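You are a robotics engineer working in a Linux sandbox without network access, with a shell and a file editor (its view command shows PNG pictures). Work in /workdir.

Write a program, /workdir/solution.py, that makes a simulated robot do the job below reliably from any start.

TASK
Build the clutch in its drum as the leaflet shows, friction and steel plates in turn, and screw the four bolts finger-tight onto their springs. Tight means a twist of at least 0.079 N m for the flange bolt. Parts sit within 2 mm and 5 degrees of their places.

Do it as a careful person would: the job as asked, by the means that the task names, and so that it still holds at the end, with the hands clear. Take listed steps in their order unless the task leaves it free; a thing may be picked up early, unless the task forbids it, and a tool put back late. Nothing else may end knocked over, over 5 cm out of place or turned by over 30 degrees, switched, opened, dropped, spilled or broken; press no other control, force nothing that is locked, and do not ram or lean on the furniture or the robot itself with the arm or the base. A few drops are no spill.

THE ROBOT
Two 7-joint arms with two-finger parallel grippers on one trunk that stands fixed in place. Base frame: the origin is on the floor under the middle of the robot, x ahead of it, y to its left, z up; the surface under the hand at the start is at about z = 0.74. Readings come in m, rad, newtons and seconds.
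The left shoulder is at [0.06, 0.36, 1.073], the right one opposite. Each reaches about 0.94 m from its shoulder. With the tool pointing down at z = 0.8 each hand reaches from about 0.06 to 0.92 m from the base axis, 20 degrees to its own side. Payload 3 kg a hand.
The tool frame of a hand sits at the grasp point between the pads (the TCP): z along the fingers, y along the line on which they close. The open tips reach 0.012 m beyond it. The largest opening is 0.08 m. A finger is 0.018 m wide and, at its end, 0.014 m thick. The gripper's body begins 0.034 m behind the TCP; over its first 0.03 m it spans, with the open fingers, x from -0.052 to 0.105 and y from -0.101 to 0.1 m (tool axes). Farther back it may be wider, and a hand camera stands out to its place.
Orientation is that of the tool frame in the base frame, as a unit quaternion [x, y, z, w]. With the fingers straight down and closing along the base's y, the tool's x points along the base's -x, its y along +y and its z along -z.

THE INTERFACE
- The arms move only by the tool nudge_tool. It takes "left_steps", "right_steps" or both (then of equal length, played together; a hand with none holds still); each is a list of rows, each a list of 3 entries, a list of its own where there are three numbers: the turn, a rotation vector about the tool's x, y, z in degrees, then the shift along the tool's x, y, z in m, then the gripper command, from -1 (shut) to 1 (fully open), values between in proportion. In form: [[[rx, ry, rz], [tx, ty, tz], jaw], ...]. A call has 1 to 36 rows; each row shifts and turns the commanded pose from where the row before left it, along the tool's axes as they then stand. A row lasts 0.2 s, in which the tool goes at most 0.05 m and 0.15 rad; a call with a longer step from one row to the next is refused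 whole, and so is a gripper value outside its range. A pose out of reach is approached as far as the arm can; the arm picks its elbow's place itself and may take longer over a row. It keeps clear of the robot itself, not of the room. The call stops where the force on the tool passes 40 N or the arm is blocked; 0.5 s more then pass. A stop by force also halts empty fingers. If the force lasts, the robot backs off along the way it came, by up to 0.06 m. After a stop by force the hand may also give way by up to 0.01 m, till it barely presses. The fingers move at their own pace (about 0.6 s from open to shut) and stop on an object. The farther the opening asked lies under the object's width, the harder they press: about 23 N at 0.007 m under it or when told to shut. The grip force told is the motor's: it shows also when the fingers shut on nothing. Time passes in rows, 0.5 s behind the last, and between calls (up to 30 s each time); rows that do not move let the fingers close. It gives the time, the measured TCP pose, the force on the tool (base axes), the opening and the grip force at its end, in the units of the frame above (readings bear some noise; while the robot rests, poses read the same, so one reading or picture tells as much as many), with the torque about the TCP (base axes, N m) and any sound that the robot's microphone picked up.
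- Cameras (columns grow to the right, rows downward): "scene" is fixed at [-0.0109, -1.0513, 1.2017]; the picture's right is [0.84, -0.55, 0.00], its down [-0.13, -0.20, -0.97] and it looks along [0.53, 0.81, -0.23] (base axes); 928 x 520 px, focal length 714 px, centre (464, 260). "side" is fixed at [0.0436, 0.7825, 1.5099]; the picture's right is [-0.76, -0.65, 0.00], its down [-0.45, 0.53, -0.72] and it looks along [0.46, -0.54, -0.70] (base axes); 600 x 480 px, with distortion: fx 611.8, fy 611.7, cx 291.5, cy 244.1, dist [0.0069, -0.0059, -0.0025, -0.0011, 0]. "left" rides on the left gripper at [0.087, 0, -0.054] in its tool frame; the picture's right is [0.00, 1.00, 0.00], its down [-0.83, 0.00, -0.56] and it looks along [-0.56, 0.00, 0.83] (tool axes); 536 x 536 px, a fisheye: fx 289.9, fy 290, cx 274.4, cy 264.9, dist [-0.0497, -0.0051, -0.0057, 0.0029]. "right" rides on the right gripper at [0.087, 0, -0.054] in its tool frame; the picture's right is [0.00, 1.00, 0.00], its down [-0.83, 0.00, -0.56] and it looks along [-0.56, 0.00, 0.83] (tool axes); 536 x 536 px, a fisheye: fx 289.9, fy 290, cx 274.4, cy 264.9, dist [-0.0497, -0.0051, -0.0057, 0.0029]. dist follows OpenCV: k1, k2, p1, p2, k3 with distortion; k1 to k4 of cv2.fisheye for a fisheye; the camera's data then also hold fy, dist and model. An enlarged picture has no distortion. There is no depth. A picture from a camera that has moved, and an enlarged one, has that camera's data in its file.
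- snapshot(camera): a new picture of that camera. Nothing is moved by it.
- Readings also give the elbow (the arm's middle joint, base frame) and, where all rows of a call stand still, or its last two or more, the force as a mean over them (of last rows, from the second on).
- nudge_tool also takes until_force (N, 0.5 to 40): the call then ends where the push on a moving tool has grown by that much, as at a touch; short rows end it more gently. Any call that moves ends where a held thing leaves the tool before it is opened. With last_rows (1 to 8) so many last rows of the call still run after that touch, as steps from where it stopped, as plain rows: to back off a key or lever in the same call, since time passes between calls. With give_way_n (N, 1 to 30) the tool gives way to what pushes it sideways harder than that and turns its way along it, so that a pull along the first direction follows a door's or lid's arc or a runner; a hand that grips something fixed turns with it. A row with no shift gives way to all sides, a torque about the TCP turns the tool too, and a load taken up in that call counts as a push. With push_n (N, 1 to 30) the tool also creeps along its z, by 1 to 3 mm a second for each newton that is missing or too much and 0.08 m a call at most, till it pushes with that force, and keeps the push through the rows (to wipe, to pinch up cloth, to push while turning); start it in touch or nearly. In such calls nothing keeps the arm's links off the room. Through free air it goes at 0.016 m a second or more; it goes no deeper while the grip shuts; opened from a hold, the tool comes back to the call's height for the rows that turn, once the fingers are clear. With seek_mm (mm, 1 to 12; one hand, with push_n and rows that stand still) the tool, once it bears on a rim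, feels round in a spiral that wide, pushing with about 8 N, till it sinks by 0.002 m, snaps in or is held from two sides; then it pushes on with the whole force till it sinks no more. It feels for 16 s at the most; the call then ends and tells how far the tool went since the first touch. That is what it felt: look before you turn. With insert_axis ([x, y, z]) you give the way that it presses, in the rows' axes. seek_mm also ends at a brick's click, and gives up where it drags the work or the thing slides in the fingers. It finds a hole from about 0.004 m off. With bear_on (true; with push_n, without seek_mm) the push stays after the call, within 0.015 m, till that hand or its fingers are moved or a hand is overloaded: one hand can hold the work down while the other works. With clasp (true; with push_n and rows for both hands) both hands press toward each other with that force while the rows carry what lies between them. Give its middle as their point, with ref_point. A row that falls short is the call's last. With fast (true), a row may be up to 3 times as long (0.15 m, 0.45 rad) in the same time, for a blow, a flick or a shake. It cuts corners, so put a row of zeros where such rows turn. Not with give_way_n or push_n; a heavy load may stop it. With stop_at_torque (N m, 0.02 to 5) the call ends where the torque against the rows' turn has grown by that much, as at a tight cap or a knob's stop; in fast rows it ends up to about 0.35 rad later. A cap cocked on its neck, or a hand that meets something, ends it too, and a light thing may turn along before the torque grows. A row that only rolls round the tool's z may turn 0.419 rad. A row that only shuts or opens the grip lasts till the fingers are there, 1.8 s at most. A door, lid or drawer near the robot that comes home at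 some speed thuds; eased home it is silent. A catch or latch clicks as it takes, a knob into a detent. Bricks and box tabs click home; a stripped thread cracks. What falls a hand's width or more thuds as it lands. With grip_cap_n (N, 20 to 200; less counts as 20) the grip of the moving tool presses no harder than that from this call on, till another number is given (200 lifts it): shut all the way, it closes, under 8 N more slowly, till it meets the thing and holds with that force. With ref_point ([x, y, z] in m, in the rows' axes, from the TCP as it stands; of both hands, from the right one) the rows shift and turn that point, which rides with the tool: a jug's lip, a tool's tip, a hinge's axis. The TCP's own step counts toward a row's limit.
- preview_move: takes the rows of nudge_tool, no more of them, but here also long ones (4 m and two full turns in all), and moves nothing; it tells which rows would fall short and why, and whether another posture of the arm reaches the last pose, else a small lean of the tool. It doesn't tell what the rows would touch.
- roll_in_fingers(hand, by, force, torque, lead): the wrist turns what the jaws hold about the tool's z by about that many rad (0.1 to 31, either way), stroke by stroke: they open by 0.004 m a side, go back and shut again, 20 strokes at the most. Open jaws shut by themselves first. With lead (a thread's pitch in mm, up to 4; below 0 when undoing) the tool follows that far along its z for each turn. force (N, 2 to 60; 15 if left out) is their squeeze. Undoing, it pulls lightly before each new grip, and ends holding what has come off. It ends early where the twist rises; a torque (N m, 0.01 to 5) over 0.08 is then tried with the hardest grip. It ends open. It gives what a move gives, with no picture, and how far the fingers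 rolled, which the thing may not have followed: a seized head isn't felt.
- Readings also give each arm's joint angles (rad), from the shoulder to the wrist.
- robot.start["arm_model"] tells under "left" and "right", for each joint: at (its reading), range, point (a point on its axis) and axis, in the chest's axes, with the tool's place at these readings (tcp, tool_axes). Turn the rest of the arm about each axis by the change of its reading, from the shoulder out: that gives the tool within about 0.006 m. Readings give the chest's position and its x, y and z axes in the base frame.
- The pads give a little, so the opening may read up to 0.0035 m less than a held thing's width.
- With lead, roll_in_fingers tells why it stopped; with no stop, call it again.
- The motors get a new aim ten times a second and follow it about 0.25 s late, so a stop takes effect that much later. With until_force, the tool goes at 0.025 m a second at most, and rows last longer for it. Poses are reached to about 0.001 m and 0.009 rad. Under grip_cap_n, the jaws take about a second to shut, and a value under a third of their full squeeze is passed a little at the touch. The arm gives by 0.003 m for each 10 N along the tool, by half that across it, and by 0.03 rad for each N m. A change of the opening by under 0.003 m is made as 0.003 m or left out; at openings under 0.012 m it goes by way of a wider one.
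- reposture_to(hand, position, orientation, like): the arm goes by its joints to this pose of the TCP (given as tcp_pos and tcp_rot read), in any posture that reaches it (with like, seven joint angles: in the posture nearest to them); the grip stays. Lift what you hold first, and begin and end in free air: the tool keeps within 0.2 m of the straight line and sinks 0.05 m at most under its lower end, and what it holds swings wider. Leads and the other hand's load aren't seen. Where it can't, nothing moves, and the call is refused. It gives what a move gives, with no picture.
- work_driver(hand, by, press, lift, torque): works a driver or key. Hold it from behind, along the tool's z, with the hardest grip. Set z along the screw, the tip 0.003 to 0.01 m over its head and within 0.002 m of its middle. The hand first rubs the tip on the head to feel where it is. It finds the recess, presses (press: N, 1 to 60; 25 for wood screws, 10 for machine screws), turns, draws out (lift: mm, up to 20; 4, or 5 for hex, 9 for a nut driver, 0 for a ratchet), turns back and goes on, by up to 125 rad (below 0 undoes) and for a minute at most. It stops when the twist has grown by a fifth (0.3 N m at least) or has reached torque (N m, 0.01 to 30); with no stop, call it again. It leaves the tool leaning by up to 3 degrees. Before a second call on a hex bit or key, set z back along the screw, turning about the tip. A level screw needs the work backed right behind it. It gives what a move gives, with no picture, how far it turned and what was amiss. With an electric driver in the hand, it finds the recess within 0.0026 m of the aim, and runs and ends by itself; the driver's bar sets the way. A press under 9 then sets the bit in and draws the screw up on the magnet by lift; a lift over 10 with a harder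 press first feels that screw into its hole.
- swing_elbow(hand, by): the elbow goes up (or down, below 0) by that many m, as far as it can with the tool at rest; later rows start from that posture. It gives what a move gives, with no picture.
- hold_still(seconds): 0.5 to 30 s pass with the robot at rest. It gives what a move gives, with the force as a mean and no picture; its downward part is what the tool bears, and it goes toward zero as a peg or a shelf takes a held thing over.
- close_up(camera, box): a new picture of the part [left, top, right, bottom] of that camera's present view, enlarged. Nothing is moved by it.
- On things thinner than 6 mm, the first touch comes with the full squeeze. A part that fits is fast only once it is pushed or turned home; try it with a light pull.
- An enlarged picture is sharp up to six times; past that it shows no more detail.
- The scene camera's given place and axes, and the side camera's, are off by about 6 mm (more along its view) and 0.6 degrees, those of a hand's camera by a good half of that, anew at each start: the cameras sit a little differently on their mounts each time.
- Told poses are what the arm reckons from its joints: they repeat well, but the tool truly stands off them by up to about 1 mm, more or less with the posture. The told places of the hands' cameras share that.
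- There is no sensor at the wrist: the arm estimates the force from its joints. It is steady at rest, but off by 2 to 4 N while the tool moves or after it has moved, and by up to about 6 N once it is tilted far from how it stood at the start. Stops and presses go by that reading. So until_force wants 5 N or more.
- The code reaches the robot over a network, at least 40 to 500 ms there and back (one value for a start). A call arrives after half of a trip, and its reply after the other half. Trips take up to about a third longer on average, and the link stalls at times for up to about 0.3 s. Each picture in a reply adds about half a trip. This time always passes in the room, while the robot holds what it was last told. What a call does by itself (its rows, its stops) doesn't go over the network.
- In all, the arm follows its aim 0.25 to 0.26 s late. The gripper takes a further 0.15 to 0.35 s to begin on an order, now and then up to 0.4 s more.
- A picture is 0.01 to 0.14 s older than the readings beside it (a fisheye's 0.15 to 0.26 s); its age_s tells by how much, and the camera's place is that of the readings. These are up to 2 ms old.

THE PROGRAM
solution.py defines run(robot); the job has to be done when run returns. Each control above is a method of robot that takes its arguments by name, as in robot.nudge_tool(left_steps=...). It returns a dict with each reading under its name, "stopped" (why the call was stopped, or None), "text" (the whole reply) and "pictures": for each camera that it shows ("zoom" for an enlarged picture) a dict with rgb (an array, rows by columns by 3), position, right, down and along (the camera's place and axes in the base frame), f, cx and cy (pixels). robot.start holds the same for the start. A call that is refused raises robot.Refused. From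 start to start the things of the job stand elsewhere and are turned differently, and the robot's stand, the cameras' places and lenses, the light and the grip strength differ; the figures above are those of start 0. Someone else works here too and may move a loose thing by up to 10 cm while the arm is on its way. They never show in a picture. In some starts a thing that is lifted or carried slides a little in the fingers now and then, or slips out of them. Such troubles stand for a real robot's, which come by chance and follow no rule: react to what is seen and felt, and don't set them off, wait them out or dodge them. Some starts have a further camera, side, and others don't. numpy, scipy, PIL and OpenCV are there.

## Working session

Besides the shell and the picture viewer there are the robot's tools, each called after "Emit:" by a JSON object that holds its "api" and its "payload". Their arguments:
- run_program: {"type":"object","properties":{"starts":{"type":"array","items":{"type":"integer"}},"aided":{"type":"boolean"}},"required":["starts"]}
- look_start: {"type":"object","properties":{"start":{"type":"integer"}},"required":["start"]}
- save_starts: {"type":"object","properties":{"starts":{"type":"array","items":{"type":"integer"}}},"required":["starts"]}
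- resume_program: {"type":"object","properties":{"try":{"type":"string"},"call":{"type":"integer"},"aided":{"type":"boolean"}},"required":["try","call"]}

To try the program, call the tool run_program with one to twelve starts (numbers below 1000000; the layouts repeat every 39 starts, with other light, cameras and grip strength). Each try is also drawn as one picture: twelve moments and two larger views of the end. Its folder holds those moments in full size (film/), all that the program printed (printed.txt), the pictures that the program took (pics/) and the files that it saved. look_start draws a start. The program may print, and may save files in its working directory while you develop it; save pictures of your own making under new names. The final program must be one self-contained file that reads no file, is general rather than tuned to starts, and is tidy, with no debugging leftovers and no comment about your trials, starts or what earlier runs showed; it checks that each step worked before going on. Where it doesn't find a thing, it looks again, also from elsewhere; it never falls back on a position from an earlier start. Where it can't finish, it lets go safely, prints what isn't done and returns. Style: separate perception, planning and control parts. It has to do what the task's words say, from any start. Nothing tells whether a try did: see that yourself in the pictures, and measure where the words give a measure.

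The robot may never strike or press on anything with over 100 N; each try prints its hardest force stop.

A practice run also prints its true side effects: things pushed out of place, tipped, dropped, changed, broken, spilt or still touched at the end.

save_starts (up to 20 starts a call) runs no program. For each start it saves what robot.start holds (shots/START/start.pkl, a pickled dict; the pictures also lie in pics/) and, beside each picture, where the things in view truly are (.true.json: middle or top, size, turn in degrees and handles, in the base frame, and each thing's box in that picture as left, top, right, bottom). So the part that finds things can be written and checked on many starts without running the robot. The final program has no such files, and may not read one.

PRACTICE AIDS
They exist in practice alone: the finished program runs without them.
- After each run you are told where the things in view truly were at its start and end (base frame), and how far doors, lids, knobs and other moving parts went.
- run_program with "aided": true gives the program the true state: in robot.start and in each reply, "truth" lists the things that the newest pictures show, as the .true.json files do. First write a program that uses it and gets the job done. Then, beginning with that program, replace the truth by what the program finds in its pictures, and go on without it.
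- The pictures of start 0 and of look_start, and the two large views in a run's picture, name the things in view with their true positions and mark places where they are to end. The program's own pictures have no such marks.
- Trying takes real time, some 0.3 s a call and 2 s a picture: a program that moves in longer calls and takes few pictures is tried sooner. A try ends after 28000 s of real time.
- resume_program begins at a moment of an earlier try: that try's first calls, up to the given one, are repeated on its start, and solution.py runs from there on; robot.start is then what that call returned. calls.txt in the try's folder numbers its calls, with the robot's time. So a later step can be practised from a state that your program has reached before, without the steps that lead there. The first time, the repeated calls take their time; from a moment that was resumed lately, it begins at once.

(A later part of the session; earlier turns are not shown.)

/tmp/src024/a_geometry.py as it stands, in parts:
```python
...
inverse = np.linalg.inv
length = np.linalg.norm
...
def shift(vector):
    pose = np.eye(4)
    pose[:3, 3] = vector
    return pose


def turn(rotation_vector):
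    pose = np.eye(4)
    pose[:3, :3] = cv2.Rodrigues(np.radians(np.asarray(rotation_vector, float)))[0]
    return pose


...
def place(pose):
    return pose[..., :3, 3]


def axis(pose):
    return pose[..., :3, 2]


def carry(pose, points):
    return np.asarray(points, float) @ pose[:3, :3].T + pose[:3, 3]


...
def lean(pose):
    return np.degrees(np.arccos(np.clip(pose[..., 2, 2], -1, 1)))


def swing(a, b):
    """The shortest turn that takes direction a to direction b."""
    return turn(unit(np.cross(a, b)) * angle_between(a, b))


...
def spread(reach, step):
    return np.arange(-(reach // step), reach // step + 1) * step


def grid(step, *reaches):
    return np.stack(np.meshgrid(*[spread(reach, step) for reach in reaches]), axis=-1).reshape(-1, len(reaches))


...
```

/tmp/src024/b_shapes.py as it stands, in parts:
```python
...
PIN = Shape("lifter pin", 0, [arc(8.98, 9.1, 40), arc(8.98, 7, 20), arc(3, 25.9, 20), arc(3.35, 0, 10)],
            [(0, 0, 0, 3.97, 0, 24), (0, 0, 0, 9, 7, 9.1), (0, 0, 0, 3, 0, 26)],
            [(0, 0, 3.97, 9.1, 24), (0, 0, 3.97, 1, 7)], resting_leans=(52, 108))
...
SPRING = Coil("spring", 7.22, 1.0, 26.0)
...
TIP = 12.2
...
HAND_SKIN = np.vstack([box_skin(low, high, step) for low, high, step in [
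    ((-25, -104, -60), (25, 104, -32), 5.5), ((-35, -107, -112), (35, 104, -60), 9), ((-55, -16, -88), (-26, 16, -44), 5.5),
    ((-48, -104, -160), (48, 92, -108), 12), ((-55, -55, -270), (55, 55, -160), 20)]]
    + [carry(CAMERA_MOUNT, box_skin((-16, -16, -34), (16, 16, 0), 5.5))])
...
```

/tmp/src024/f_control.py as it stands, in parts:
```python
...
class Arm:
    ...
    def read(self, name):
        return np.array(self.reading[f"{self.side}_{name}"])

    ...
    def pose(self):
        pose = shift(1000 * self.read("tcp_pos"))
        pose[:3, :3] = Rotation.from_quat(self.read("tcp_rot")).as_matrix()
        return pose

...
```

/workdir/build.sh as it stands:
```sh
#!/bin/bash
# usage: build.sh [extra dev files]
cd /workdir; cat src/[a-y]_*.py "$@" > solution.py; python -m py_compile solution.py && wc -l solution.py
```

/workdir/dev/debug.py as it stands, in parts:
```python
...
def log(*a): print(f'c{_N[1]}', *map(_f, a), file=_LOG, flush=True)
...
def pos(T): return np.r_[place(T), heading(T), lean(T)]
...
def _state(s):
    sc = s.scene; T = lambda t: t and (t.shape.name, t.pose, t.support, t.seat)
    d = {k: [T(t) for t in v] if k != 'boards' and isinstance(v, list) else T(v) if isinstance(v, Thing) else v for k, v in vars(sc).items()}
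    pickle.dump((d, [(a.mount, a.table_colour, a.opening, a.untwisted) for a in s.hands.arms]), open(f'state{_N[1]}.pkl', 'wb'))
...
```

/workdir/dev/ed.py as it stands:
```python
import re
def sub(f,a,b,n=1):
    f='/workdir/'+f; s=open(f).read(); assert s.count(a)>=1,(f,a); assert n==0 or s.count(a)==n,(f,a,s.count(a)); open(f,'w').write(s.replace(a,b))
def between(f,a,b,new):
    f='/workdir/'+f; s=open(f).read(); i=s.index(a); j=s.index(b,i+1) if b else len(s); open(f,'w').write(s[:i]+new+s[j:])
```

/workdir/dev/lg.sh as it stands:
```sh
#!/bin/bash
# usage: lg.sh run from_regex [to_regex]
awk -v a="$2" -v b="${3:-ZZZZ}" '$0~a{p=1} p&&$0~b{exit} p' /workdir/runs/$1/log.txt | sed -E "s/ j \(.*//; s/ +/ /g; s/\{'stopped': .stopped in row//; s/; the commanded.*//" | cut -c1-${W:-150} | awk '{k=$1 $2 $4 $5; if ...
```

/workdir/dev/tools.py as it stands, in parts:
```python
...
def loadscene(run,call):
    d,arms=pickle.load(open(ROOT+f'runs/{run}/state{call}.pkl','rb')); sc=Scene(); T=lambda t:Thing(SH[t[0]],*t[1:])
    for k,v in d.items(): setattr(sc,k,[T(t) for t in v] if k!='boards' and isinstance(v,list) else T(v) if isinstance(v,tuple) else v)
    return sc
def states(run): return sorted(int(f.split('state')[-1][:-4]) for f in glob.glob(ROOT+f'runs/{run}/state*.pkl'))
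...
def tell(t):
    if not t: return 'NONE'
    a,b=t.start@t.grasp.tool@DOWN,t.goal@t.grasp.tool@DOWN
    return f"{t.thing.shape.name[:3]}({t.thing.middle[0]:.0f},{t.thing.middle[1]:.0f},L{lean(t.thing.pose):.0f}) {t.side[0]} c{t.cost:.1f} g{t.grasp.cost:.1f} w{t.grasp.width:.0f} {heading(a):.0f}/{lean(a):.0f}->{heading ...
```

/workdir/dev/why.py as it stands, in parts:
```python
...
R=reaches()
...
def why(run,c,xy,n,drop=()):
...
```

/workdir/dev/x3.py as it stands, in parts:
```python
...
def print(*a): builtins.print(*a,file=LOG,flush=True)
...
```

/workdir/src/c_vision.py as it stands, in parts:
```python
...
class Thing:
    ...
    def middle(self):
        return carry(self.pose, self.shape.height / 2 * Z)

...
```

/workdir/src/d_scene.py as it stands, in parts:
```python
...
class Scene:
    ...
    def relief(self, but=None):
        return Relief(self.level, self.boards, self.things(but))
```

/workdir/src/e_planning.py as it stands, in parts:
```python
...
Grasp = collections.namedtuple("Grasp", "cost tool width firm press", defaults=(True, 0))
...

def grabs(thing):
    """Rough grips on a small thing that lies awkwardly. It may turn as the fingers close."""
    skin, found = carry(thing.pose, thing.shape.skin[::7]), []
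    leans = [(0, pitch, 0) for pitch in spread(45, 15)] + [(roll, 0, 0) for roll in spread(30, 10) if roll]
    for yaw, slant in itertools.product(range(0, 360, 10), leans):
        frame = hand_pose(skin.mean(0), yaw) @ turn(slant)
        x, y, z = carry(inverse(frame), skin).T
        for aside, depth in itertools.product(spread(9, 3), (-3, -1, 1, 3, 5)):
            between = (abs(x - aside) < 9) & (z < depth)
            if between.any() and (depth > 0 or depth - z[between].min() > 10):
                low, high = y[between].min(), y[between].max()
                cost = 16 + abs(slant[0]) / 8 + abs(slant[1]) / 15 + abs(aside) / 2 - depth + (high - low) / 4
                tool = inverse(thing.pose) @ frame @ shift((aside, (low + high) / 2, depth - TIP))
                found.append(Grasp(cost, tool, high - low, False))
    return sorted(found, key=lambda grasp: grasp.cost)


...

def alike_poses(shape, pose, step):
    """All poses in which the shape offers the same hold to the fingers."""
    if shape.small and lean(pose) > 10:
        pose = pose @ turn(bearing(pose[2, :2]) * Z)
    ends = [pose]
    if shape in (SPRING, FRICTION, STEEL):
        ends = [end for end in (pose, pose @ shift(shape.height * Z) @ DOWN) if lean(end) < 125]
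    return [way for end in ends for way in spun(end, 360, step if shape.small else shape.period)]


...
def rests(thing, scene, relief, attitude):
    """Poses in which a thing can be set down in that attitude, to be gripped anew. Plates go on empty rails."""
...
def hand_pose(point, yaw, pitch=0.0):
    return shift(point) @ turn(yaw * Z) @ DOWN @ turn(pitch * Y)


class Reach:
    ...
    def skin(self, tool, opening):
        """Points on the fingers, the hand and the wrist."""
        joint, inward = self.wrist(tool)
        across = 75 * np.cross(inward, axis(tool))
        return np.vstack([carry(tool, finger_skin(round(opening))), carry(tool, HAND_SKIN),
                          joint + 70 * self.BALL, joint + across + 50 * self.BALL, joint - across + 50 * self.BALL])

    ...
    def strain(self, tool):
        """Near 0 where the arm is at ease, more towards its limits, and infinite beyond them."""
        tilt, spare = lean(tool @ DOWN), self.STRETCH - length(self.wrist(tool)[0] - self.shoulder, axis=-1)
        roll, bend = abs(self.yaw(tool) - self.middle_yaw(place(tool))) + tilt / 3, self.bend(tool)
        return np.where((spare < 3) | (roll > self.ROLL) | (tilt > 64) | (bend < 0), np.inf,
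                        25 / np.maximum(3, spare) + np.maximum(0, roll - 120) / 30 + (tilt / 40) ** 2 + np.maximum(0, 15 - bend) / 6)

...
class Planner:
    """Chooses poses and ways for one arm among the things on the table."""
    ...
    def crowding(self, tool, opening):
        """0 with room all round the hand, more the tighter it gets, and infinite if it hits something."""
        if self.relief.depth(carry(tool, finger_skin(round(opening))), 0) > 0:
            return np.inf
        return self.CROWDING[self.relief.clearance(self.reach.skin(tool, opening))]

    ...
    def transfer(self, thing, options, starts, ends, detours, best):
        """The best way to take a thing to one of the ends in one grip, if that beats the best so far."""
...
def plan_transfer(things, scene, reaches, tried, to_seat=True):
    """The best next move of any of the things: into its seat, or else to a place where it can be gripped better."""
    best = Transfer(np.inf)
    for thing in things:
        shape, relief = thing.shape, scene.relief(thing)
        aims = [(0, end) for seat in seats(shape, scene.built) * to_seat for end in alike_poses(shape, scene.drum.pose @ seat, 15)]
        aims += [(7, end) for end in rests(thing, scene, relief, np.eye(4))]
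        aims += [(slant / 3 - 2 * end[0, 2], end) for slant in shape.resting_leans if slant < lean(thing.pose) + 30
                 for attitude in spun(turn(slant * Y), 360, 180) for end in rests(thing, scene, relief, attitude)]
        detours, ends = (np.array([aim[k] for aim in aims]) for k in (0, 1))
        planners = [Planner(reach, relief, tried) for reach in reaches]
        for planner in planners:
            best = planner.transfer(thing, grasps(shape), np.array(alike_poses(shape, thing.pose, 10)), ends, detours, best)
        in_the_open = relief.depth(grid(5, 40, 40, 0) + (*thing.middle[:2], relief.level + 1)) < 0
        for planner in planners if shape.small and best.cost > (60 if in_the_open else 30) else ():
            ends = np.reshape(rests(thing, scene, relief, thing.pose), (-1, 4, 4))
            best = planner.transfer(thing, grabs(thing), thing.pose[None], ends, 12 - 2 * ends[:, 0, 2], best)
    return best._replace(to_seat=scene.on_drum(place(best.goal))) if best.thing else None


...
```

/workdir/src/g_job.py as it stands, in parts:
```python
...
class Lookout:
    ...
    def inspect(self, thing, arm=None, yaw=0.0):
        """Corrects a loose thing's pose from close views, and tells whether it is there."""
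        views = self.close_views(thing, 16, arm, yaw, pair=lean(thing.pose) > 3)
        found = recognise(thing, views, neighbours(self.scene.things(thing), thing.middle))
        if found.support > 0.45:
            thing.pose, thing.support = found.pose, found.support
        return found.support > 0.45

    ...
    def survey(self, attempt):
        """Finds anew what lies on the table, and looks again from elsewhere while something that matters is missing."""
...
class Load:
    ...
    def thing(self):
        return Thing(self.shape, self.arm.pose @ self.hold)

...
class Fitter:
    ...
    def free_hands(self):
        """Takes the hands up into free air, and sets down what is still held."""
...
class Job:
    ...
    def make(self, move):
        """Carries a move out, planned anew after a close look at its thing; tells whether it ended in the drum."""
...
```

View /tmp/b.png

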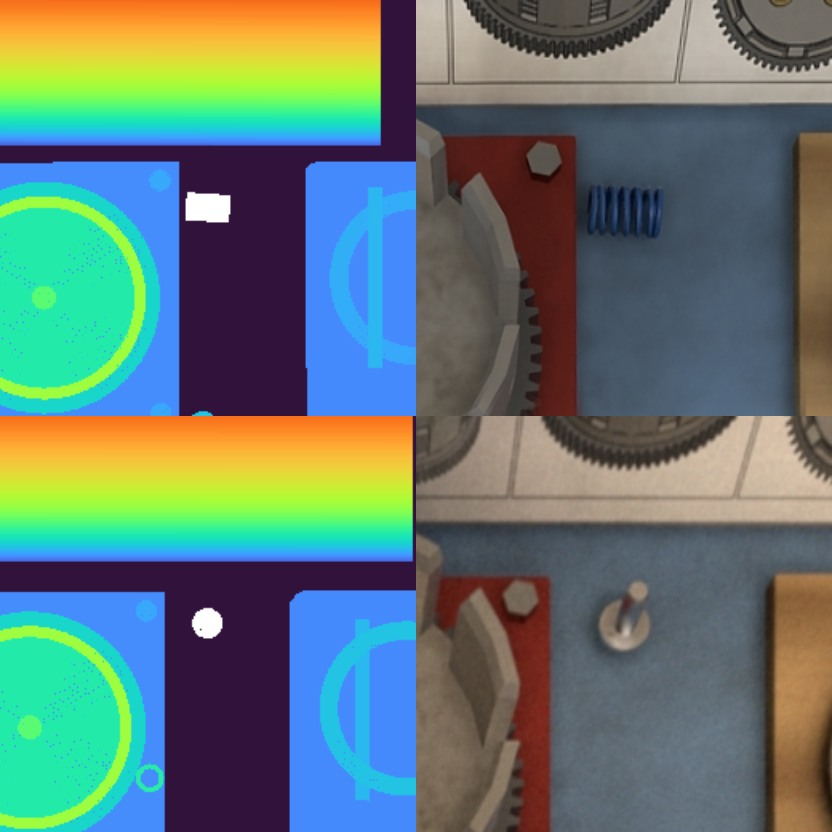

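```bash
cd /workdir; cat > /tmp/w.py <<'E'
__name__='x'
exec(open('/workdir/dev/why.py').read())
run='027_start38'
sc=loadscene(run,states(run)[0]); xy=(803,98); th=min(sc.loose,key=lambda t:length(t.middle[:2]-xy))
print([(t.shape.name[:3],t.middle.round()) for t in sc.loose if length(t.middle[:2]-xy)<220])
for keep in (True,False):
    if not keep: sc.loose=[th]
    t0=time.time(); print(tell(plan_transfer([th],sc,R,[],False)),time.time()-t0)
    rel=sc.relief(th); skin=carry(th.pose,th.shape.skin[::7])
    for r in R:
        P=Planner(r,rel); ok=[]; C=collections.Counter()
        for yaw,pitch,roll in itertools.product(range(0,360,10),spread(45,15),spread(30,5)):
          frame=hand_pose(skin.mean(0),yaw,pitch)@turn(roll*X)
          if np.isinf(r.strain(frame)): continue
          x,y,z=carry(inverse(frame),skin).T
          for aside,depth in itertools.product(spread(9,3),(1,3,5)):
            b=y[(abs(x-aside)<9)&(z<depth)]; low,high=b.min(),b.max()
            tool=frame@shift((aside,(low+high)/2,depth-TIP))
            cr=P.crowding(tool,high-low+5)
            if np.isinf(cr): C['hit']+=1; continue
            ok.append((round(float(cr+r.strain(tool)+(high-low)/2-depth),1),yaw,pitch,roll,aside,depth,round(high-low,1),cr))
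        print(r.side,dict(C),len(ok))
        for o in sorted(ok)[:5]: print('   ',*o)
E
python /tmp/w.py
```

```text
[('ste', array([759., -33., 752.])), ('spr', array([778., 315., 753.])), ('bol', array([666., 101., 753.])), ('spr', array([803.,  98., 748.]))]
NONE 9.806400775909424
left {'hit': 21985} 2
    16.1 310 0 -15 9 1 24.8 4
    inf 340 0 -15 -9 1 25.9 1
right {'hit': 3717} 0
NONE 9.525690078735352
left {'hit': 21985} 2
    16.1 310 0 -15 9 1 24.8 4
    inf 340 0 -15 -9 1 25.9 1
right {'hit': 3717} 0
```

```bash
cd /workdir; cat > /tmp/w.py <<'E'
__name__='x'
exec(open('/workdir/dev/why.py').read())
run='027_start38'
sc=loadscene(run,states(run)[0]); xy=(803,98); th=min(sc.loose,key=lambda t:length(t.middle[:2]-xy)); print(sc.level,th.middle)
for keep in (True,False):
    if not keep: sc.loose=[th]
    rel=sc.relief(th); skin=carry(th.pose,th.shape.skin[::7])
    for r in R[:1]:
        P=Planner(r,rel); ok=[]; C=collections.Counter()
        for yaw,pitch,roll in itertools.product(range(0,360,10),spread(45,15),spread(30,2.5)):
          frame=hand_pose(skin.mean(0),yaw,pitch)@turn(roll*X)
          if np.isinf(r.strain(frame)): continue
          x,y,z=carry(inverse(frame),skin).T
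          for aside,depth in itertools.product(spread(9,3),(-2,-1,0,1,2)):
            b=y[(abs(x-aside)<9)&(z<depth)]; low,high=b.min(),b.max()
            tool=frame@shift((aside,(low+high)/2,depth-TIP))
            cr=P.crowding(tool,high-low+5)
            if np.isinf(cr): C['hit']+=1; continue
            ok.append((round(float(cr+r.strain(tool)+(high-low)/2-depth),1),yaw,pitch,roll,aside,depth,round(high-low,1),cr))
        print(r.side,dict(C),len(ok))
        for d in (-2,-1,0,1,2):
            for o in sorted(o for o in ok if o[5]==d)[:4]: print('   ',*o)
E
python /tmp/w.py
```

```text
740.1844576135536 [803.19  98.06 748.48]
left {'hit': 71331} 244
    10.8 270 0 -22.5 -9 -2 16.3 0
    10.9 270 0 -22.5 -6 -2 16.4 0
    11.2 270 0 -22.5 -3 -2 16.4 0.3
    11.2 270 0 -20.0 -9 -2 16.5 0.3
    10.9 270 0 -20.0 -6 -1 16.7 1
    10.9 270 0 -20.0 0 -1 16.7 1
    11.0 270 0 -20.0 -9 -1 16.7 1
    11.1 270 0 -20.0 -3 -1 16.9 1
    16.6 150 15 12.5 9 0 27.8 1
    17.1 310 0 -15.0 9 0 24.8 4
    17.2 150 15 15.0 9 0 28.9 1
    17.3 330 0 -12.5 6 0 30.2 1
    16.1 310 0 -15.0 9 1 24.8 4
    23.2 330 0 -12.5 9 1 30.2 8
    23.5 150 15 12.5 9 1 29.7 8
    24.1 340 0 -12.5 3 1 30.1 8
left {'hit': 71329} 246
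    10.8 270 0 -22.5 -9 -2 16.3 0
    10.9 270 0 -22.5 -6 -2 16.4 0
    11.2 270 0 -22.5 -3 -2 16.4 0.3
    11.2 270 0 -20.0 -9 -2 16.5 0.3
    10.9 270 0 -20.0 -6 -1 16.7 1
    10.9 270 0 -20.0 0 -1 16.7 1
    11.0 270 0 -20.0 -9 -1 16.7 1
    11.1 270 0 -20.0 -3 -1 16.9 1
    16.6 150 15 12.5 9 0 27.8 1
    17.1 310 0 -15.0 9 0 24.8 4
    17.2 150 15 15.0 9 0 28.9 1
    17.3 330 0 -12.5 6 0 30.2 1
    16.1 310 0 -15.0 9 1 24.8 4
    23.2 330 0 -12.5 9 1 30.2 8
    23.5 150 15 12.5 9 1 29.7 8
    24.1 340 0 -12.5 3 1 30.1 8
```

```bash
cd /workdir; cat > /tmp/e.py <<'E'
exec(open('/workdir/dev/ed.py').read())
sub('src/e_planning.py','depth - z[between].min() > 10','depth - z[between].min() > 6.5')
E
python /tmp/e.py; cat > dev/hard.py <<'E'
def _work(s):
    s.lookout.survey(0); _state(s); sc = s.scene
    th = min(sc.loose, key=lambda t: min(length(t.middle[:2] - xy) + 99 * (t.shape is not sh) for xy, sh in (((803, 98), SPRING), ((836, 31), SPRING), ((862, 39), PIN))))
    rest = [t.middle for t in sc.loose if t is not th]; shape = th.shape; bad = 0
    for k in range(6):
        try:
            if bad: s.fitter.free_hands(); s.lookout.survey(0)
            bad = 0
            th = max((t for t in sc.loose if t.shape is shape), key=lambda t: length(np.array(rest) - t.middle, axis=1).min())
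            if th.middle[0] < 600 and s.lookout.inspect(th) and (lean(th.pose) < 10 or shape is SPRING): log('OUT', pos(th.pose)); break
            move = plan_transfer([th], sc, s.hands.reaches, s.tried_grips, False)
            if not move: log('NO PLAN', pos(th.pose)); _state(s); break
            s.make(move)
        except Setback: bad = 1
    return []
Job.work = _work
E
./build.sh dev/debug.py dev/hard.py
```

```text
1977 solution.py
```

Emit:
{"api": "run_program", "payload": {"starts": [38,77,116,29,68,56], "aided": true}}

```text
start 38: the program ran to its end; ended at 181 s after 78 calls; force stops 0; side effects: none; picture: runs/028_start38/film.png
truly, at the start (base frame, m): splined hub middle [0.532, 0.281, 0.763], turned 81.0 degrees; brown friction plate middle [0.606, 0.431, 0.758], turned -90.0 degrees; steel plate middle [0.606, -0.034, 0.758], turned -85.0 degrees; brown friction plate middle [0.606, 0.579, 0.758], turned -76.0 degrees; steel plate middle [0.606, -0.175, 0.758], turned -75.0 degrees; brown friction plate middle [0.758, 0.431, 0.758], turned -62.0 degrees; steel plate middle [0.758, -0.034, 0.758], turned -65.0 degrees; brown friction plate middle [0.758, 0.579, 0.758], turned -48.0 degrees; webbed pressure plate middle [0.781, -0.195, 0.76], turned -108.0 degrees; lifter pin middle [0.493, -0.079, 0.753], turned 57.0 degrees; blue spring middle [0.643, 0.303, 0.753], turned 68.0 degrees; blue spring middle [0.624, 0.241, 0.753], turned -107.0 degrees; blue spring middle [0.779, 0.315, 0.753], turned 55.0 degrees; blue spring middle [0.804, 0.098, 0.748], turned -4.0 degrees; flange bolt middle [0.687, 0.319, 0.754], turned -167.0 degrees; flange bolt middle [0.456, 0.115, 0.754], turned -125.0 degrees
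truly, at the end (base frame, m): splined hub middle [0.532, 0.281, 0.763], turned 81.0 degrees; brown friction plate middle [0.606, 0.431, 0.758], turned -90.0 degrees; steel plate middle [0.606, -0.034, 0.758], turned -85.0 degrees; brown friction plate middle [0.606, 0.579, 0.758], turned -76.0 degrees; steel plate middle [0.606, -0.175, 0.758], turned -75.0 degrees; brown friction plate middle [0.758, 0.431, 0.758], turned -62.0 degrees; steel plate middle [0.758, -0.034, 0.758], turned -65.0 degrees; brown friction plate middle [0.758, 0.579, 0.758], turned -48.0 degrees; webbed pressure plate middle [0.781, -0.195, 0.76], turned -108.0 degrees; lifter pin middle [0.493, -0.079, 0.753], turned 57.0 degrees; blue spring middle [0.643, 0.303, 0.753], turned 68.0 degrees; blue spring middle [0.624, 0.241, 0.753], turned -107.0 degrees; blue spring middle [0.779, 0.315, 0.753], turned 55.0 degrees; blue spring middle [0.379, -0.164, 0.748], turned -93.0 degrees; flange bolt middle [0.687, 0.319, 0.754], turned -167.0 degrees; flange bolt middle [0.456, 0.115, 0.754], turned -125.0 degrees
The clutch is built and its four bolts are tight.

start 77: the program ran to its end; ended at 194 s after 81 calls; force stops 0; side effects: none; picture: runs/028_start77/film.png
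truly, at the start (base frame, m): splined hub middle [0.532, 0.281, 0.763], turned 81.0 degrees; brown friction plate middle [0.606, 0.431, 0.758], turned -90.0 degrees; steel plate middle [0.606, -0.035, 0.758], turned -85.0 degrees; brown friction plate middle [0.606, 0.579, 0.758], turned -76.0 degrees; steel plate middle [0.606, -0.175, 0.758], turned -75.0 degrees; brown friction plate middle [0.758, 0.431, 0.758], turned -62.0 degrees; steel plate middle [0.758, -0.035, 0.758], turned -65.0 degrees; brown friction plate middle [0.758, 0.579, 0.758], turned -48.0 degrees; webbed pressure plate middle [0.781, -0.195, 0.76], turned -108.0 degrees; lifter pin middle [0.493, -0.079, 0.753], turned 57.0 degrees; blue spring middle [0.643, 0.303, 0.753], turned 68.0 degrees; blue spring middle [0.624, 0.241, 0.753], turned -107.0 degrees; blue spring middle [0.779, 0.315, 0.753], turned 55.0 degrees; blue spring middle [0.804, 0.098, 0.748], turned -4.0 degrees; flange bolt middle [0.687, 0.319, 0.754], turned -167.0 degrees; flange bolt middle [0.456, 0.115, 0.754], turned -125.0 degrees
truly, at the end (base frame, m): splined hub middle [0.532, 0.281, 0.763], turned 81.0 degrees; brown friction plate middle [0.606, 0.431, 0.758], turned -90.0 degrees; steel plate middle [0.606, -0.035, 0.758], turned -85.0 degrees; brown friction plate middle [0.606, 0.579, 0.758], turned -76.0 degrees; steel plate middle [0.606, -0.175, 0.758], turned -75.0 degrees; brown friction plate middle [0.758, 0.431, 0.758], turned -62.0 degrees; steel plate middle [0.758, -0.035, 0.758], turned -65.0 degrees; brown friction plate middle [0.758, 0.579, 0.758], turned -48.0 degrees; webbed pressure plate middle [0.781, -0.195, 0.76], turned -108.0 degrees; lifter pin middle [0.493, -0.079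, 0.753], turned 57.0 degrees; blue spring middle [0.643, 0.303, 0.753], turned 68.0 degrees; blue spring middle [0.624, 0.241, 0.753], turned -107.0 degrees; blue spring middle [0.779, 0.315, 0.753], turned 55.0 degrees; blue spring middle [0.38, 0.04, 0.748], turned 87.0 degrees; flange bolt middle [0.687, 0.319, 0.754], turned -167.0 degrees; flange bolt middle [0.456, 0.115, 0.754], turned -125.0 degrees
The clutch is built and its four bolts are tight.

start 116: the program ran to its end; ended at 180 s after 78 calls; force stops 0; side effects: none; picture: runs/028_start116/film.png
truly, at the start (base frame, m): splined hub middle [0.532, 0.281, 0.763], turned 81.0 degrees; brown friction plate middle [0.606, 0.431, 0.758], turned -90.0 degrees; steel plate middle [0.606, -0.034, 0.758], turned -85.0 degrees; brown friction plate middle [0.606, 0.579, 0.758], turned -76.0 degrees; steel plate middle [0.606, -0.175, 0.758], turned -75.0 degrees; brown friction plate middle [0.758, 0.431, 0.758], turned -62.0 degrees; steel plate middle [0.758, -0.034, 0.758], turned -65.0 degrees; brown friction plate middle [0.758, 0.579, 0.758], turned -48.0 degrees; webbed pressure plate middle [0.781, -0.195, 0.76], turned -108.0 degrees; lifter pin middle [0.493, -0.079, 0.753], turned 57.0 degrees; blue spring middle [0.643, 0.303, 0.753], turned 68.0 degrees; blue spring middle [0.624, 0.241, 0.753], turned -107.0 degrees; blue spring middle [0.779, 0.315, 0.753], turned 55.0 degrees; blue spring middle [0.804, 0.098, 0.748], turned -4.0 degrees; flange bolt middle [0.687, 0.319, 0.754], turned -167.0 degrees; flange bolt middle [0.456, 0.115, 0.754], turned -125.0 degrees
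truly, at the end (base frame, m): splined hub middle [0.532, 0.281, 0.763], turned 81.0 degrees; brown friction plate middle [0.606, 0.431, 0.758], turned -90.0 degrees; steel plate middle [0.606, -0.034, 0.758], turned -85.0 degrees; brown friction plate middle [0.606, 0.579, 0.758], turned -76.0 degrees; steel plate middle [0.606, -0.175, 0.758], turned -75.0 degrees; brown friction plate middle [0.758, 0.431, 0.758], turned -62.0 degrees; steel plate middle [0.758, -0.034, 0.758], turned -65.0 degrees; brown friction plate middle [0.758, 0.579, 0.758], turned -48.0 degrees; webbed pressure plate middle [0.781, -0.195, 0.76], turned -108.0 degrees; lifter pin middle [0.493, -0.079, 0.753], turned 57.0 degrees; blue spring middle [0.643, 0.303, 0.753], turned 68.0 degrees; blue spring middle [0.624, 0.241, 0.753], turned -107.0 degrees; blue spring middle [0.779, 0.315, 0.753], turned 55.0 degrees; blue spring middle [0.4, 0.0, 0.748], turned 87.0 degrees; flange bolt middle [0.687, 0.319, 0.754], turned -167.0 degrees; flange bolt middle [0.456, 0.115, 0.754], turned -125.0 degrees
The clutch is built and its four bolts are tight.

start 29: the program ran to its end; ended at 146 s after 64 calls; force stops 0; side effects: none; picture: runs/028_start29/film.png
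truly, at the start (base frame, m): splined hub middle [0.498, 0.237, 0.763], turned 10.0 degrees; brown friction plate middle [0.606, 0.399, 0.758], turned -93.0 degrees; steel plate middle [0.656, -0.084, 0.758], turned -85.0 degrees; brown friction plate middle [0.614, 0.547, 0.758], turned -79.0 degrees; steel plate middle [0.656, -0.225, 0.758], turned -75.0 degrees; brown friction plate middle [0.758, 0.392, 0.758], turned -65.0 degrees; steel plate middle [0.808, -0.084, 0.758], turned -65.0 degrees; brown friction plate middle [0.765, 0.54, 0.758], turned -51.0 degrees; webbed pressure plate middle [0.879, -0.296, 0.757], turned -143.0 degrees; lifter pin middle [0.863, 0.039, 0.753], turned -110.0 degrees; blue spring middle [0.573, 0.042, 0.762], turned 94.0 degrees; blue spring middle [0.719, 0.277, 0.753], turned 26.0 degrees; blue spring middle [0.766, 0.075, 0.761], turned 83.0 degrees; blue spring middle [0.679, 0.251, 0.753], turned 79.0 degrees; flange bolt middle [0.528, -0.059, 0.754], turned -180.0 degrees; flange bolt middle [0.53, 0.037, 0.754], turned 143.0 degrees
truly, at the end (base frame, m): splined hub middle [0.498, 0.237, 0.763], turned 10.0 degrees; brown friction plate middle [0.606, 0.399, 0.758], turned -93.0 degrees; steel plate middle [0.656, -0.084, 0.758], turned -85.0 degrees; brown friction plate middle [0.614, 0.547, 0.758], turned -79.0 degrees; steel plate middle [0.656, -0.225, 0.758], turned -75.0 degrees; brown friction plate middle [0.758, 0.392, 0.758], turned -65.0 degrees; steel plate middle [0.808, -0.084, 0.758], turned -65.0 degrees; brown friction plate middle [0.765, 0.54, 0.758], turned -51.0 degrees; webbed pressure plate middle [0.879, -0.296, 0.757], turned -143.0 degrees; lifter pin middle [0.863, 0.039, 0.753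], turned -110.0 degrees; blue spring middle [0.573, 0.042, 0.762], turned 94.0 degrees; blue spring middle [0.719, 0.277, 0.753], turned 26.0 degrees; blue spring middle [0.766, 0.075, 0.761], turned 83.0 degrees; blue spring middle [0.679, 0.251, 0.753], turned 79.0 degrees; flange bolt middle [0.528, -0.059, 0.754], turned -180.0 degrees; flange bolt middle [0.53, 0.037, 0.754], turned 143.0 degrees
The clutch is built and its four bolts are tight.

start 68: the program ran to its end; ended at 125 s after 57 calls; force stops 0; side effects: none; picture: runs/028_start68/film.png
truly, at the start (base frame, m): splined hub middle [0.498, 0.237, 0.763], turned 10.0 degrees; brown friction plate middle [0.606, 0.399, 0.758], turned -93.0 degrees; steel plate middle [0.656, -0.084, 0.758], turned -85.0 degrees; brown friction plate middle [0.614, 0.547, 0.758], turned -79.0 degrees; steel plate middle [0.656, -0.225, 0.758], turned -75.0 degrees; brown friction plate middle [0.758, 0.392, 0.758], turned -65.0 degrees; steel plate middle [0.808, -0.084, 0.758], turned -65.0 degrees; brown friction plate middle [0.765, 0.54, 0.758], turned -51.0 degrees; webbed pressure plate middle [0.879, -0.296, 0.757], turned -143.0 degrees; lifter pin middle [0.863, 0.039, 0.753], turned -110.0 degrees; blue spring middle [0.573, 0.042, 0.762], turned 94.0 degrees; blue spring middle [0.719, 0.277, 0.753], turned 26.0 degrees; blue spring middle [0.766, 0.075, 0.761], turned 83.0 degrees; blue spring middle [0.679, 0.251, 0.753], turned 79.0 degrees; flange bolt middle [0.528, -0.059, 0.754], turned -180.0 degrees; flange bolt middle [0.53, 0.037, 0.754], turned 143.0 degrees
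truly, at the end (base frame, m): splined hub middle [0.498, 0.237, 0.763], turned 10.0 degrees; brown friction plate middle [0.606, 0.399, 0.758], turned -93.0 degrees; steel plate middle [0.656, -0.084, 0.758], turned -85.0 degrees; brown friction plate middle [0.614, 0.547, 0.758], turned -79.0 degrees; steel plate middle [0.656, -0.225, 0.758], turned -75.0 degrees; brown friction plate middle [0.758, 0.392, 0.758], turned -65.0 degrees; steel plate middle [0.808, -0.084, 0.758], turned -65.0 degrees; brown friction plate middle [0.765, 0.54, 0.758], turned -51.0 degrees; webbed pressure plate middle [0.879, -0.296, 0.757], turned -143.0 degrees; lifter pin middle [0.863, 0.039, 0.753], turned -110.0 degrees; blue spring middle [0.573, 0.042, 0.762], turned 94.0 degrees; blue spring middle [0.719, 0.277, 0.753], turned 26.0 degrees; blue spring middle [0.766, 0.075, 0.761], turned 83.0 degrees; blue spring middle [0.679, 0.251, 0.753], turned 79.0 degrees; flange bolt middle [0.528, -0.059, 0.754], turned -180.0 degrees; flange bolt middle [0.53, 0.037, 0.754], turned 143.0 degrees
The clutch is built and its four bolts are tight.

start 56: the program ran to its end; ended at 212 s after 81 calls; force stops 0; side effects: none; picture: runs/028_start56/film.png
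truly, at the start (base frame, m): splined hub middle [0.617, 0.177, 0.763], turned -81.0 degrees; brown friction plate middle [0.652, 0.342, 0.758], turned -93.0 degrees; steel plate middle [0.656, -0.135, 0.758], turned -85.0 degrees; brown friction plate middle [0.659, 0.49, 0.758], turned -79.0 degrees; steel plate middle [0.656, -0.275, 0.758], turned -75.0 degrees; brown friction plate middle [0.804, 0.335, 0.758], turned -65.0 degrees; steel plate middle [0.808, -0.135, 0.758], turned -65.0 degrees; brown friction plate middle [0.811, 0.483, 0.758], turned -51.0 degrees; webbed pressure plate middle [0.823, -0.304, 0.76], turned 164.0 degrees; lifter pin middle [0.524, -0.091, 0.753], turned 142.0 degrees; blue spring middle [0.534, 0.288, 0.753], turned -32.0 degrees; blue spring middle [0.643, 0.071, 0.762], turned -109.0 degrees; blue spring middle [0.509, 0.026, 0.753], turned 178.0 degrees; blue spring middle [0.836, 0.03, 0.761], turned 171.0 degrees; flange bolt middle [0.795, 0.005, 0.754], turned -16.0 degrees; flange bolt middle [0.735, -0.007, 0.754], turned -38.0 degrees
truly, at the end (base frame, m): splined hub middle [0.617, 0.177, 0.763], turned -81.0 degrees; brown friction plate middle [0.652, 0.342, 0.758], turned -93.0 degrees; steel plate middle [0.656, -0.135, 0.758], turned -85.0 degrees; brown friction plate middle [0.659, 0.49, 0.758], turned -79.0 degrees; steel plate middle [0.656, -0.275, 0.758], turned -75.0 degrees; brown friction plate middle [0.804, 0.335, 0.758], turned -65.0 degrees; steel plate middle [0.808, -0.135, 0.758], turned -65.0 degrees; brown friction plate middle [0.811, 0.483, 0.758], turned -51.0 degrees; webbed pressure plate middle [0.823, -0.304, 0.76], turned 164.0 degrees; lifter pin middle [0.524, -0.091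, 0.753], turned 142.0 degrees; blue spring middle [0.534, 0.288, 0.753], turned -32.0 degrees; blue spring middle [0.643, 0.071, 0.762], turned -109.0 degrees; blue spring middle [0.509, 0.026, 0.753], turned 178.0 degrees; blue spring middle [0.378, -0.096, 0.753], turned 29.0 degrees; flange bolt middle [0.795, 0.005, 0.754], turned -16.0 degrees; flange bolt middle [0.735, -0.007, 0.754], turned -38.0 degrees
The clutch is built and its four bolts are tight.
```

```bash
cd /workdir; for r in $(ls runs | grep ^028); do echo == $r; W=170 dev/lg.sh $r SURVEY | grep -v -E "fit.*drum|SURVEY|! nudge.*as much"; done
```

```text
== 028_start116
c61 fit 132 spring [37, 38] (804.1 111.2 749.1 -90.1 90.2) s 0.74 err(-0.6 0.2 1.0) T90
c61 pick spr left cost 38.01 grasp 23.68 w 16.70 (799.1 97.9 760.8 -90.0 20.0) -> (400.0 -4.5 761.9 -0.0 20.0)
c66 feel l miss (-0.7 0.4 0.6) F (-0.8 -2.5 1.2)
c68 held gap 14.90
c71 feel l miss (0.2 -0.2 1.5) F (0.4 -2.4 1.0)
c71 let go (387.3 0.9 747.4 0.3 86.2) tool (-3.5 20.2)
c78 fit 133 spring [40, 41] (387.0 0.5 748.0 2.1 89.7) s 0.73 err(0.0 -0.2 0.1) T90
c78 OUT (387.0 0.5 748.1 4.4 90.7)
== 028_start29
c64 fit 97 lifter [38, 39] (863.3 39.3 739.6 -0.0 0.2) s 0.81 err(0.3 0.3 -0.4) T0
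c64 NO PLAN (863.3 39.3 739.6 -0.0 0.2)
== 028_start38
c61 fit 141 spring [37, 38] (803.0 85.4 748.2 86.5 88.9) s 0.73 err(-0.3 0.4 0.4) T90
c61 pick spr left cost 39.73 grasp 25.57 w 29.27 (802.6 96.4 761.3 -30.0 10.0) -> (377.7 -160.0 761.5 -90.0 10.0)
c63 fit 142 spring [39] (802.5 85.5 748.4 86.6 88.9) s 0.60 err(-0.7 0.5 0.6) T90
c67 feel l miss (0.1 -0.3 0.2) F (1.0 -0.1 1.0)
c69 held gap 25.60
c71 feel l miss (0.2 0.3 2.5) F (0.6 0.7 1.4)
c71 let go (368.5 -165.6 748.0 26.2 89.1) tool (-90.1 10.0)
c78 fit 149 spring [40, 41] (366.5 -163.4 749.2 -1.7 94.2) s 0.71 err(0.5 0.3 0.2) T90
c78 OUT (366.6 -163.1 749.2 -0.1 93.7)
== 028_start56
c64 fit 99 spring [37, 38] (836.0 29.8 747.8 0.0 0.8) s 0.78 err(-0.2 -0.2 -0.2) T0
c64 pick spr right cost 51.43 grasp 27.77 w 22.09 (835.3 24.4 773.5 140.0 30.0) -> (377.7 -95.1 765.4 -10.0 30.0)
c66 fit 100 spring [39] (836.2 29.7 748.3 0.0 0.7) s 0.76 err(0.1 -0.3 0.3) T0
c69 feel r miss (0.2 -0.4 0.8) F (-1.0 1.2 2.6)
c71 held gap 15.60
c74 feel r miss (0.3 -0.4 3.6) F (1.0 2.3 2.9)
c74 let go (380.2 -100.5 740.4 -150.0 0.7) tool (-10.2 0.5)
c81 fit 101 spring [40, 41] (377.4 -95.8 740.4 -150.0 0.6) s 0.82 err(-0.4 0.2 0.4) T0
c81 OUT (377.4 -95.8 740.4 -147.5 0.8)
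== 028_start68
c57 fit 107 lifter [35, 36] (863.5 38.3 740.1 0.0 0.2) s 0.76 err(0.4 -0.7 0.1) T0
c57 NO PLAN (863.5 38.3 740.1 0.0 0.2)
== 028_start77
c65 fit 110 spring [39, 40] (804.3 110.9 749.2 -90.6 91.7) s 0.76 err(-0.5 -0.1 0.8) T90
c65 pick spr left cost 38.00 grasp 23.69 w 16.76 (799.1 97.9 761.0 -90.0 20.0) -> (380.0 35.5 761.4 -0.0 20.0)
c67 fit 111 spring [41] (804.4 111.5 749.5 -90.6 91.7) s 0.74 err(-0.3 0.5 1.1) T90
c69 feel l miss (-0.4 -0.2 -0.1) F (-1.4 2.1 0.1)
c71 held gap 15.00
c74 feel l miss (0.4 -0.1 2.5) F (-1.3 0.1 0.9)
c74 let go (367.5 40.7 748.9 -0.8 91.4) tool (-3.7 19.9)
c81 fit 112 spring [42, 43] (367.3 40.4 748.9 0.2 90.8) s 0.72 err(0.3 -0.2 0.7) T90
c81 OUT (367.3 40.4 748.9 0.2 90.8)
```

```bash
cd /workdir; cat > /tmp/w.py <<'E'
__name__='x'
exec(open('/workdir/dev/why.py').read())
for run in ('028_start29','028_start68'):
    sc=loadscene(run,states(run)[-1]); xy=(863,39); th=min(sc.loose,key=lambda t:length(t.middle[:2]-xy)); print(sc.level,th.middle,pos(sc.leaflet.pose))
    rel=sc.relief(th); skin=carry(th.pose,th.shape.skin[::7]); print(skin.mean(0))
    for r in R:
        P=Planner(r,rel); ok=[]; C=collections.Counter()
        for yaw,pitch,roll in itertools.product(range(0,360,10),spread(45,7.5),spread(40,5)):
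          frame=hand_pose(skin.mean(0),yaw,pitch)@turn(roll*X)
          if np.isinf(r.strain(frame@shift(-20*Z))): continue
          x,y,z=carry(inverse(frame),skin).T
          for aside,depth in itertools.product(spread(6,3),(-7,-5,-3,-1,1,3)):
            b=y[(abs(x-aside)<9)&(z<depth)]
            if len(b)==0: continue
            low,high=b.min(),b.max()
            tool=frame@shift((aside,(low+high)/2,depth-TIP))
            cr=P.crowding(tool,high-low+5)
            if np.isinf(cr+r.strain(tool)): C['hit']+=1; continue
            ok.append((round(float(cr+r.strain(tool)),1),yaw,pitch,roll,aside,depth,round(high-low,1),cr,round(abs(tool[2,1]),2)))
        print(r.side,dict(C),len(ok))
        for d in range(0,41,5):
            sel=sorted(o for o in ok if abs(o[3])==d)
            for o in sel[:2]: print('   ',len(sel),':',*o)
E
python /tmp/w.py
```

```text
740.4666506280158 [863.35  39.34 752.57] [902.2  121.26 741.42   0.09   0.  ]
[863.48  39.33 750.36]
left {'hit': 31218} 115
    6 : 6.6 150 22.5 10 3 -7 8.4 1 0.16
    6 : 8.6 150 22.5 10 3 -5 8.8 2 0.16
    14 : 6.7 150 22.5 15 3 -7 9.2 1 0.24
    14 : 6.7 300 -15.0 -15 6 -7 8.6 2 0.25
    35 : 3.8 290 -15.0 -20 -3 -7 9.4 0.3 0.33
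    35 : 3.9 300 -15.0 -20 3 -7 9.0 1 0.33
    34 : 2.5 280 -7.5 -25 6 -7 10.1 0 0.42
    34 : 2.5 290 -15.0 -25 -3 -7 9.8 0.3 0.41
    26 : 2.2 280 -7.5 -30 -3 -7 10.5 0 0.5
    26 : 2.3 280 -7.5 -30 3 -7 10.5 0.3 0.5
right {'hit': 8810} 0
740.8362027035388 [863.45  38.31 753.1 ] [901.32 120.09 741.67  -0.3    0.01]
[863.59  38.31 750.9 ]
left {'hit': 30950} 115
    1 : 16.1 150 22.5 5 3 -5 8.3 8 0.08
    8 : 6.9 150 22.5 10 3 -7 8.4 1 0.16
    8 : 8.0 150 22.5 10 3 -5 8.7 1 0.16
    12 : 7.0 150 22.5 15 3 -7 9.1 1 0.24
    12 : 8.3 140 22.5 15 6 -1 15.8 1 0.24
    33 : 3.9 290 -15.0 -20 -3 -7 9.3 0.3 0.33
    33 : 4.0 290 -15.0 -20 0 -7 9.3 1 0.33
    33 : 2.5 280 -7.5 -25 6 -7 10.1 0 0.42
    33 : 2.5 290 -15.0 -25 -3 -7 9.8 0.3 0.41
    28 : 2.1 280 -7.5 -30 0 -7 10.5 0 0.5
    28 : 2.3 280 -7.5 -30 -3 -7 10.5 0 0.5
right {'hit': 9588} 0
```

```bash
cd /workdir; cat > /tmp/e.py <<'E'
exec(open('/workdir/dev/ed.py').read())
between('src/e_planning.py','def grabs(thing):','def alike_poses','''def grabs(thing, relief):
    """Rough grips on a small thing that lies awkwardly. It may turn as the fingers close."""
    skin, found = carry(thing.pose, thing.shape.skin[::7]), []
    drawn_back = HAND_SKIN + grid(9, 9, 0, 0)[:, None] - (TIP + 7) * Z
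    for yaw, pitch, roll in itertools.product(range(0, 360, 10), spread(45, 15), spread(30, 10)):
        frame = hand_pose(skin.mean(0), yaw, pitch) @ turn(roll * X)
        if relief.depth(carry(frame, drawn_back), 0).min() > 0:
            continue
        (x, y, z), on_thing = carry(inverse(frame), skin).T, inverse(thing.pose) @ frame
        for aside, depth in itertools.product(spread(9, 3), range(-7, 6, 2)):
            between = (abs(x - aside) < 9) & (z < depth)
            if between.any() and (depth > 0 or depth - z[between].min() > 6.5):
                low, high = y[between].min(), y[between].max()
                cost = 16 + abs(roll) / 8 + abs(pitch) / 15 + abs(aside) / 2 - depth + (high - low) / 4
                found.append(Grasp(cost, on_thing @ shift((aside, (low + high) / 2, depth - TIP)), high - low, False))
    return sorted(found, key=lambda grasp: grasp.cost)


def gripped(shape, grasp, hold):
    """A part's pose in the tool frame once the fingers have shut: they centre it, and square a small one to their pads."""
    if shape.small and abs(hold[1, 2]) < 0.6:
        hold = swing(axis(hold), axis(hold) * (1, 0, 1)) @ hold
    return shift(-carry(hold, place(grasp.tool))[1] * Y) @ hold


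''')
sub('src/e_planning.py','''        for planner in planners if shape.small and best.cost > (60 if in_the_open else 30) else ():
            ends = np.reshape(rests(thing, scene, relief, thing.pose), (-1, 4, 4))
            best = planner.transfer(thing, grabs(thing), thing.pose[None], ends, 12 - 2 * ends[:, 0, 2], best)
''','''        if shape.small and best.cost > (60 if in_the_open else 30):
            options, ends = grabs(thing, relief), np.reshape(rests(thing, scene, relief, thing.pose), (-1, 4, 4))
            for planner in planners:
                best = planner.transfer(thing, options, thing.pose[None], ends, 12 - 2 * ends[:, 0, 2], best)
''')
E
python /tmp/e.py; cat > /tmp/w.py <<'E'
__name__='x'
exec(open('/workdir/dev/why.py').read())
rng=np.random.default_rng(int(sys.argv[1]))
for run,xy in [(('028_start29',(863,39)),('028_start38',(803,98)),('021_start4',(813,-17))),(('028_start68',(863,39)),('028_start56',(836,31)),('022_start19',(749,44)))][int(sys.argv[1])]:
  for k in range(4):
    sc=loadscene(run,states(run)[0]); th=min(sc.loose,key=lambda t:length(t.middle[:2]-xy)); sc.loose=[t for t in sc.loose if t is th or length(t.middle-th.middle)>30]
    d=rng.normal(size=3)*(1.5,1.5,.7)*(k>0); th.pose=shift(d)@th.pose
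    t0=time.time(); print(run,d,tell(plan_transfer([th],sc,R,[],False)),round(time.time()-t0),flush=True)
E
export OMP_NUM_THREADS=1 OPENBLAS_NUM_THREADS=1; python /tmp/w.py 0 > /tmp/o0 & python /tmp/w.py 1 >/tmp/o1; wait; cat /tmp/o0 /tmp/o1
```

```text
028_start29 [ 0. -0.  0.] lif(863,39,L1) l c46.3 g26.7 w11 -67/25->-7/25 rest1 8
028_start29 [ 0.16 -0.8   0.25] lif(863,38,L1) l c45.3 g25.2 w11 -67/25->-7/25 rest1 8
028_start29 [ 1.96  1.42 -0.49] lif(865,41,L1) l c45.7 g25.2 w11 -77/25->13/25 rest1 7
028_start29 [-1.9  -0.93  0.03] lif(861,38,L1) l c45.8 g26.7 w11 -67/25->-7/25 rest1 8
028_start38 [-0. -0. -0.] spr(803,98,L92) l c39.7 g25.6 w29 -30/10->-90/10 rest92 6
028_start38 [-1.1  -0.82 -0.22] spr(802,97,L92) l c39.7 g25.6 w29 -30/10->-90/10 rest92 5
028_start38 [ 0.62  1.56 -0.09] spr(804,99,L92) l c40.4 g25.6 w29 -30/10->-90/10 rest92 5
028_start38 [ 2.05 -1.    0.25] spr(805,97,L92) l c39.9 g25.6 w29 -30/10->-90/10 rest92 7
021_start4 [ 0.  0. -0.] lif(812,-16,L108) l c39.7 g24.0 w18 -90/20->-0/20 rest108 7
021_start4 [-1.38 -0.69  0.15] lif(811,-17,L108) l c37.9 g19.5 w22 150/15->-120/15 rest108 7
021_start4 [-1.51 -0.31 -0.11] lif(811,-17,L108) l c38.8 g20.9 w19 150/15->-120/15 rest108 8
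021_start4 [0.81 0.32 0.25] lif(813,-16,L108) l c39.8 g24.0 w18 -90/20->-0/20 rest108 7
028_start68 [0. 0. 0.] lif(862,38,L1) l c46.4 g26.7 w11 -67/25->-7/25 rest1 9
028_start68 [-1.95  1.36  0.31] lif(860,39,L1) l c44.9 g26.6 w10 -57/25->3/25 rest1 9
028_start68 [-0.81  0.87  0.26] lif(861,39,L1) l c45.2 g26.6 w10 -57/25->3/25 rest1 8
028_start68 [0.44 0.04 0.38] lif(863,38,L1) l c45.8 g26.1 w17 -67/25->-7/25 rest1 9
028_start56 [-0. -0. -0.] spr(836,30,L0) r c51.0 g29.4 w21 130/30->10/30 rest0 15
028_start56 [ 0.9   0.06 -0.2 ] spr(837,30,L0) r c51.0 g27.8 w22 140/30->-10/30 rest0 14
028_start56 [-1.17 -0.39  0.01] spr(835,30,L0) r c51.7 g29.5 w21 140/30->-10/30 rest0 15
028_start56 [-0.41  1.94  0.7 ] spr(836,32,L0) r c52.1 g29.5 w21 140/30->-10/30 rest0 15
022_start19 [-0. -0. -0.] spr(749,44,L89) l c28.5 g15.6 w18 -100/0->-160/0 rest89 10
022_start19 [-0.63  0.32  0.15] spr(748,44,L89) l c28.4 g15.6 w18 -100/0->-160/0 rest89 10
022_start19 [ 3.18 -1.67 -0.26] spr(752,42,L89) l c32.2 g15.6 w18 -100/0->-160/0 rest89 13
022_start19 [3.06 0.97 0.46] spr(752,45,L89) l c30.2 g15.6 w18 -100/0->-160/0 rest89 12
```

```bash
cd /workdir; ./build.sh dev/debug.py; cp -r src /tmp/src029; df -h /workdir | tail -1; du -sh runs
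```

```text
1963 solution.py
/dev/vda        252G   11G   72G  13% /
8.3G	runs
```

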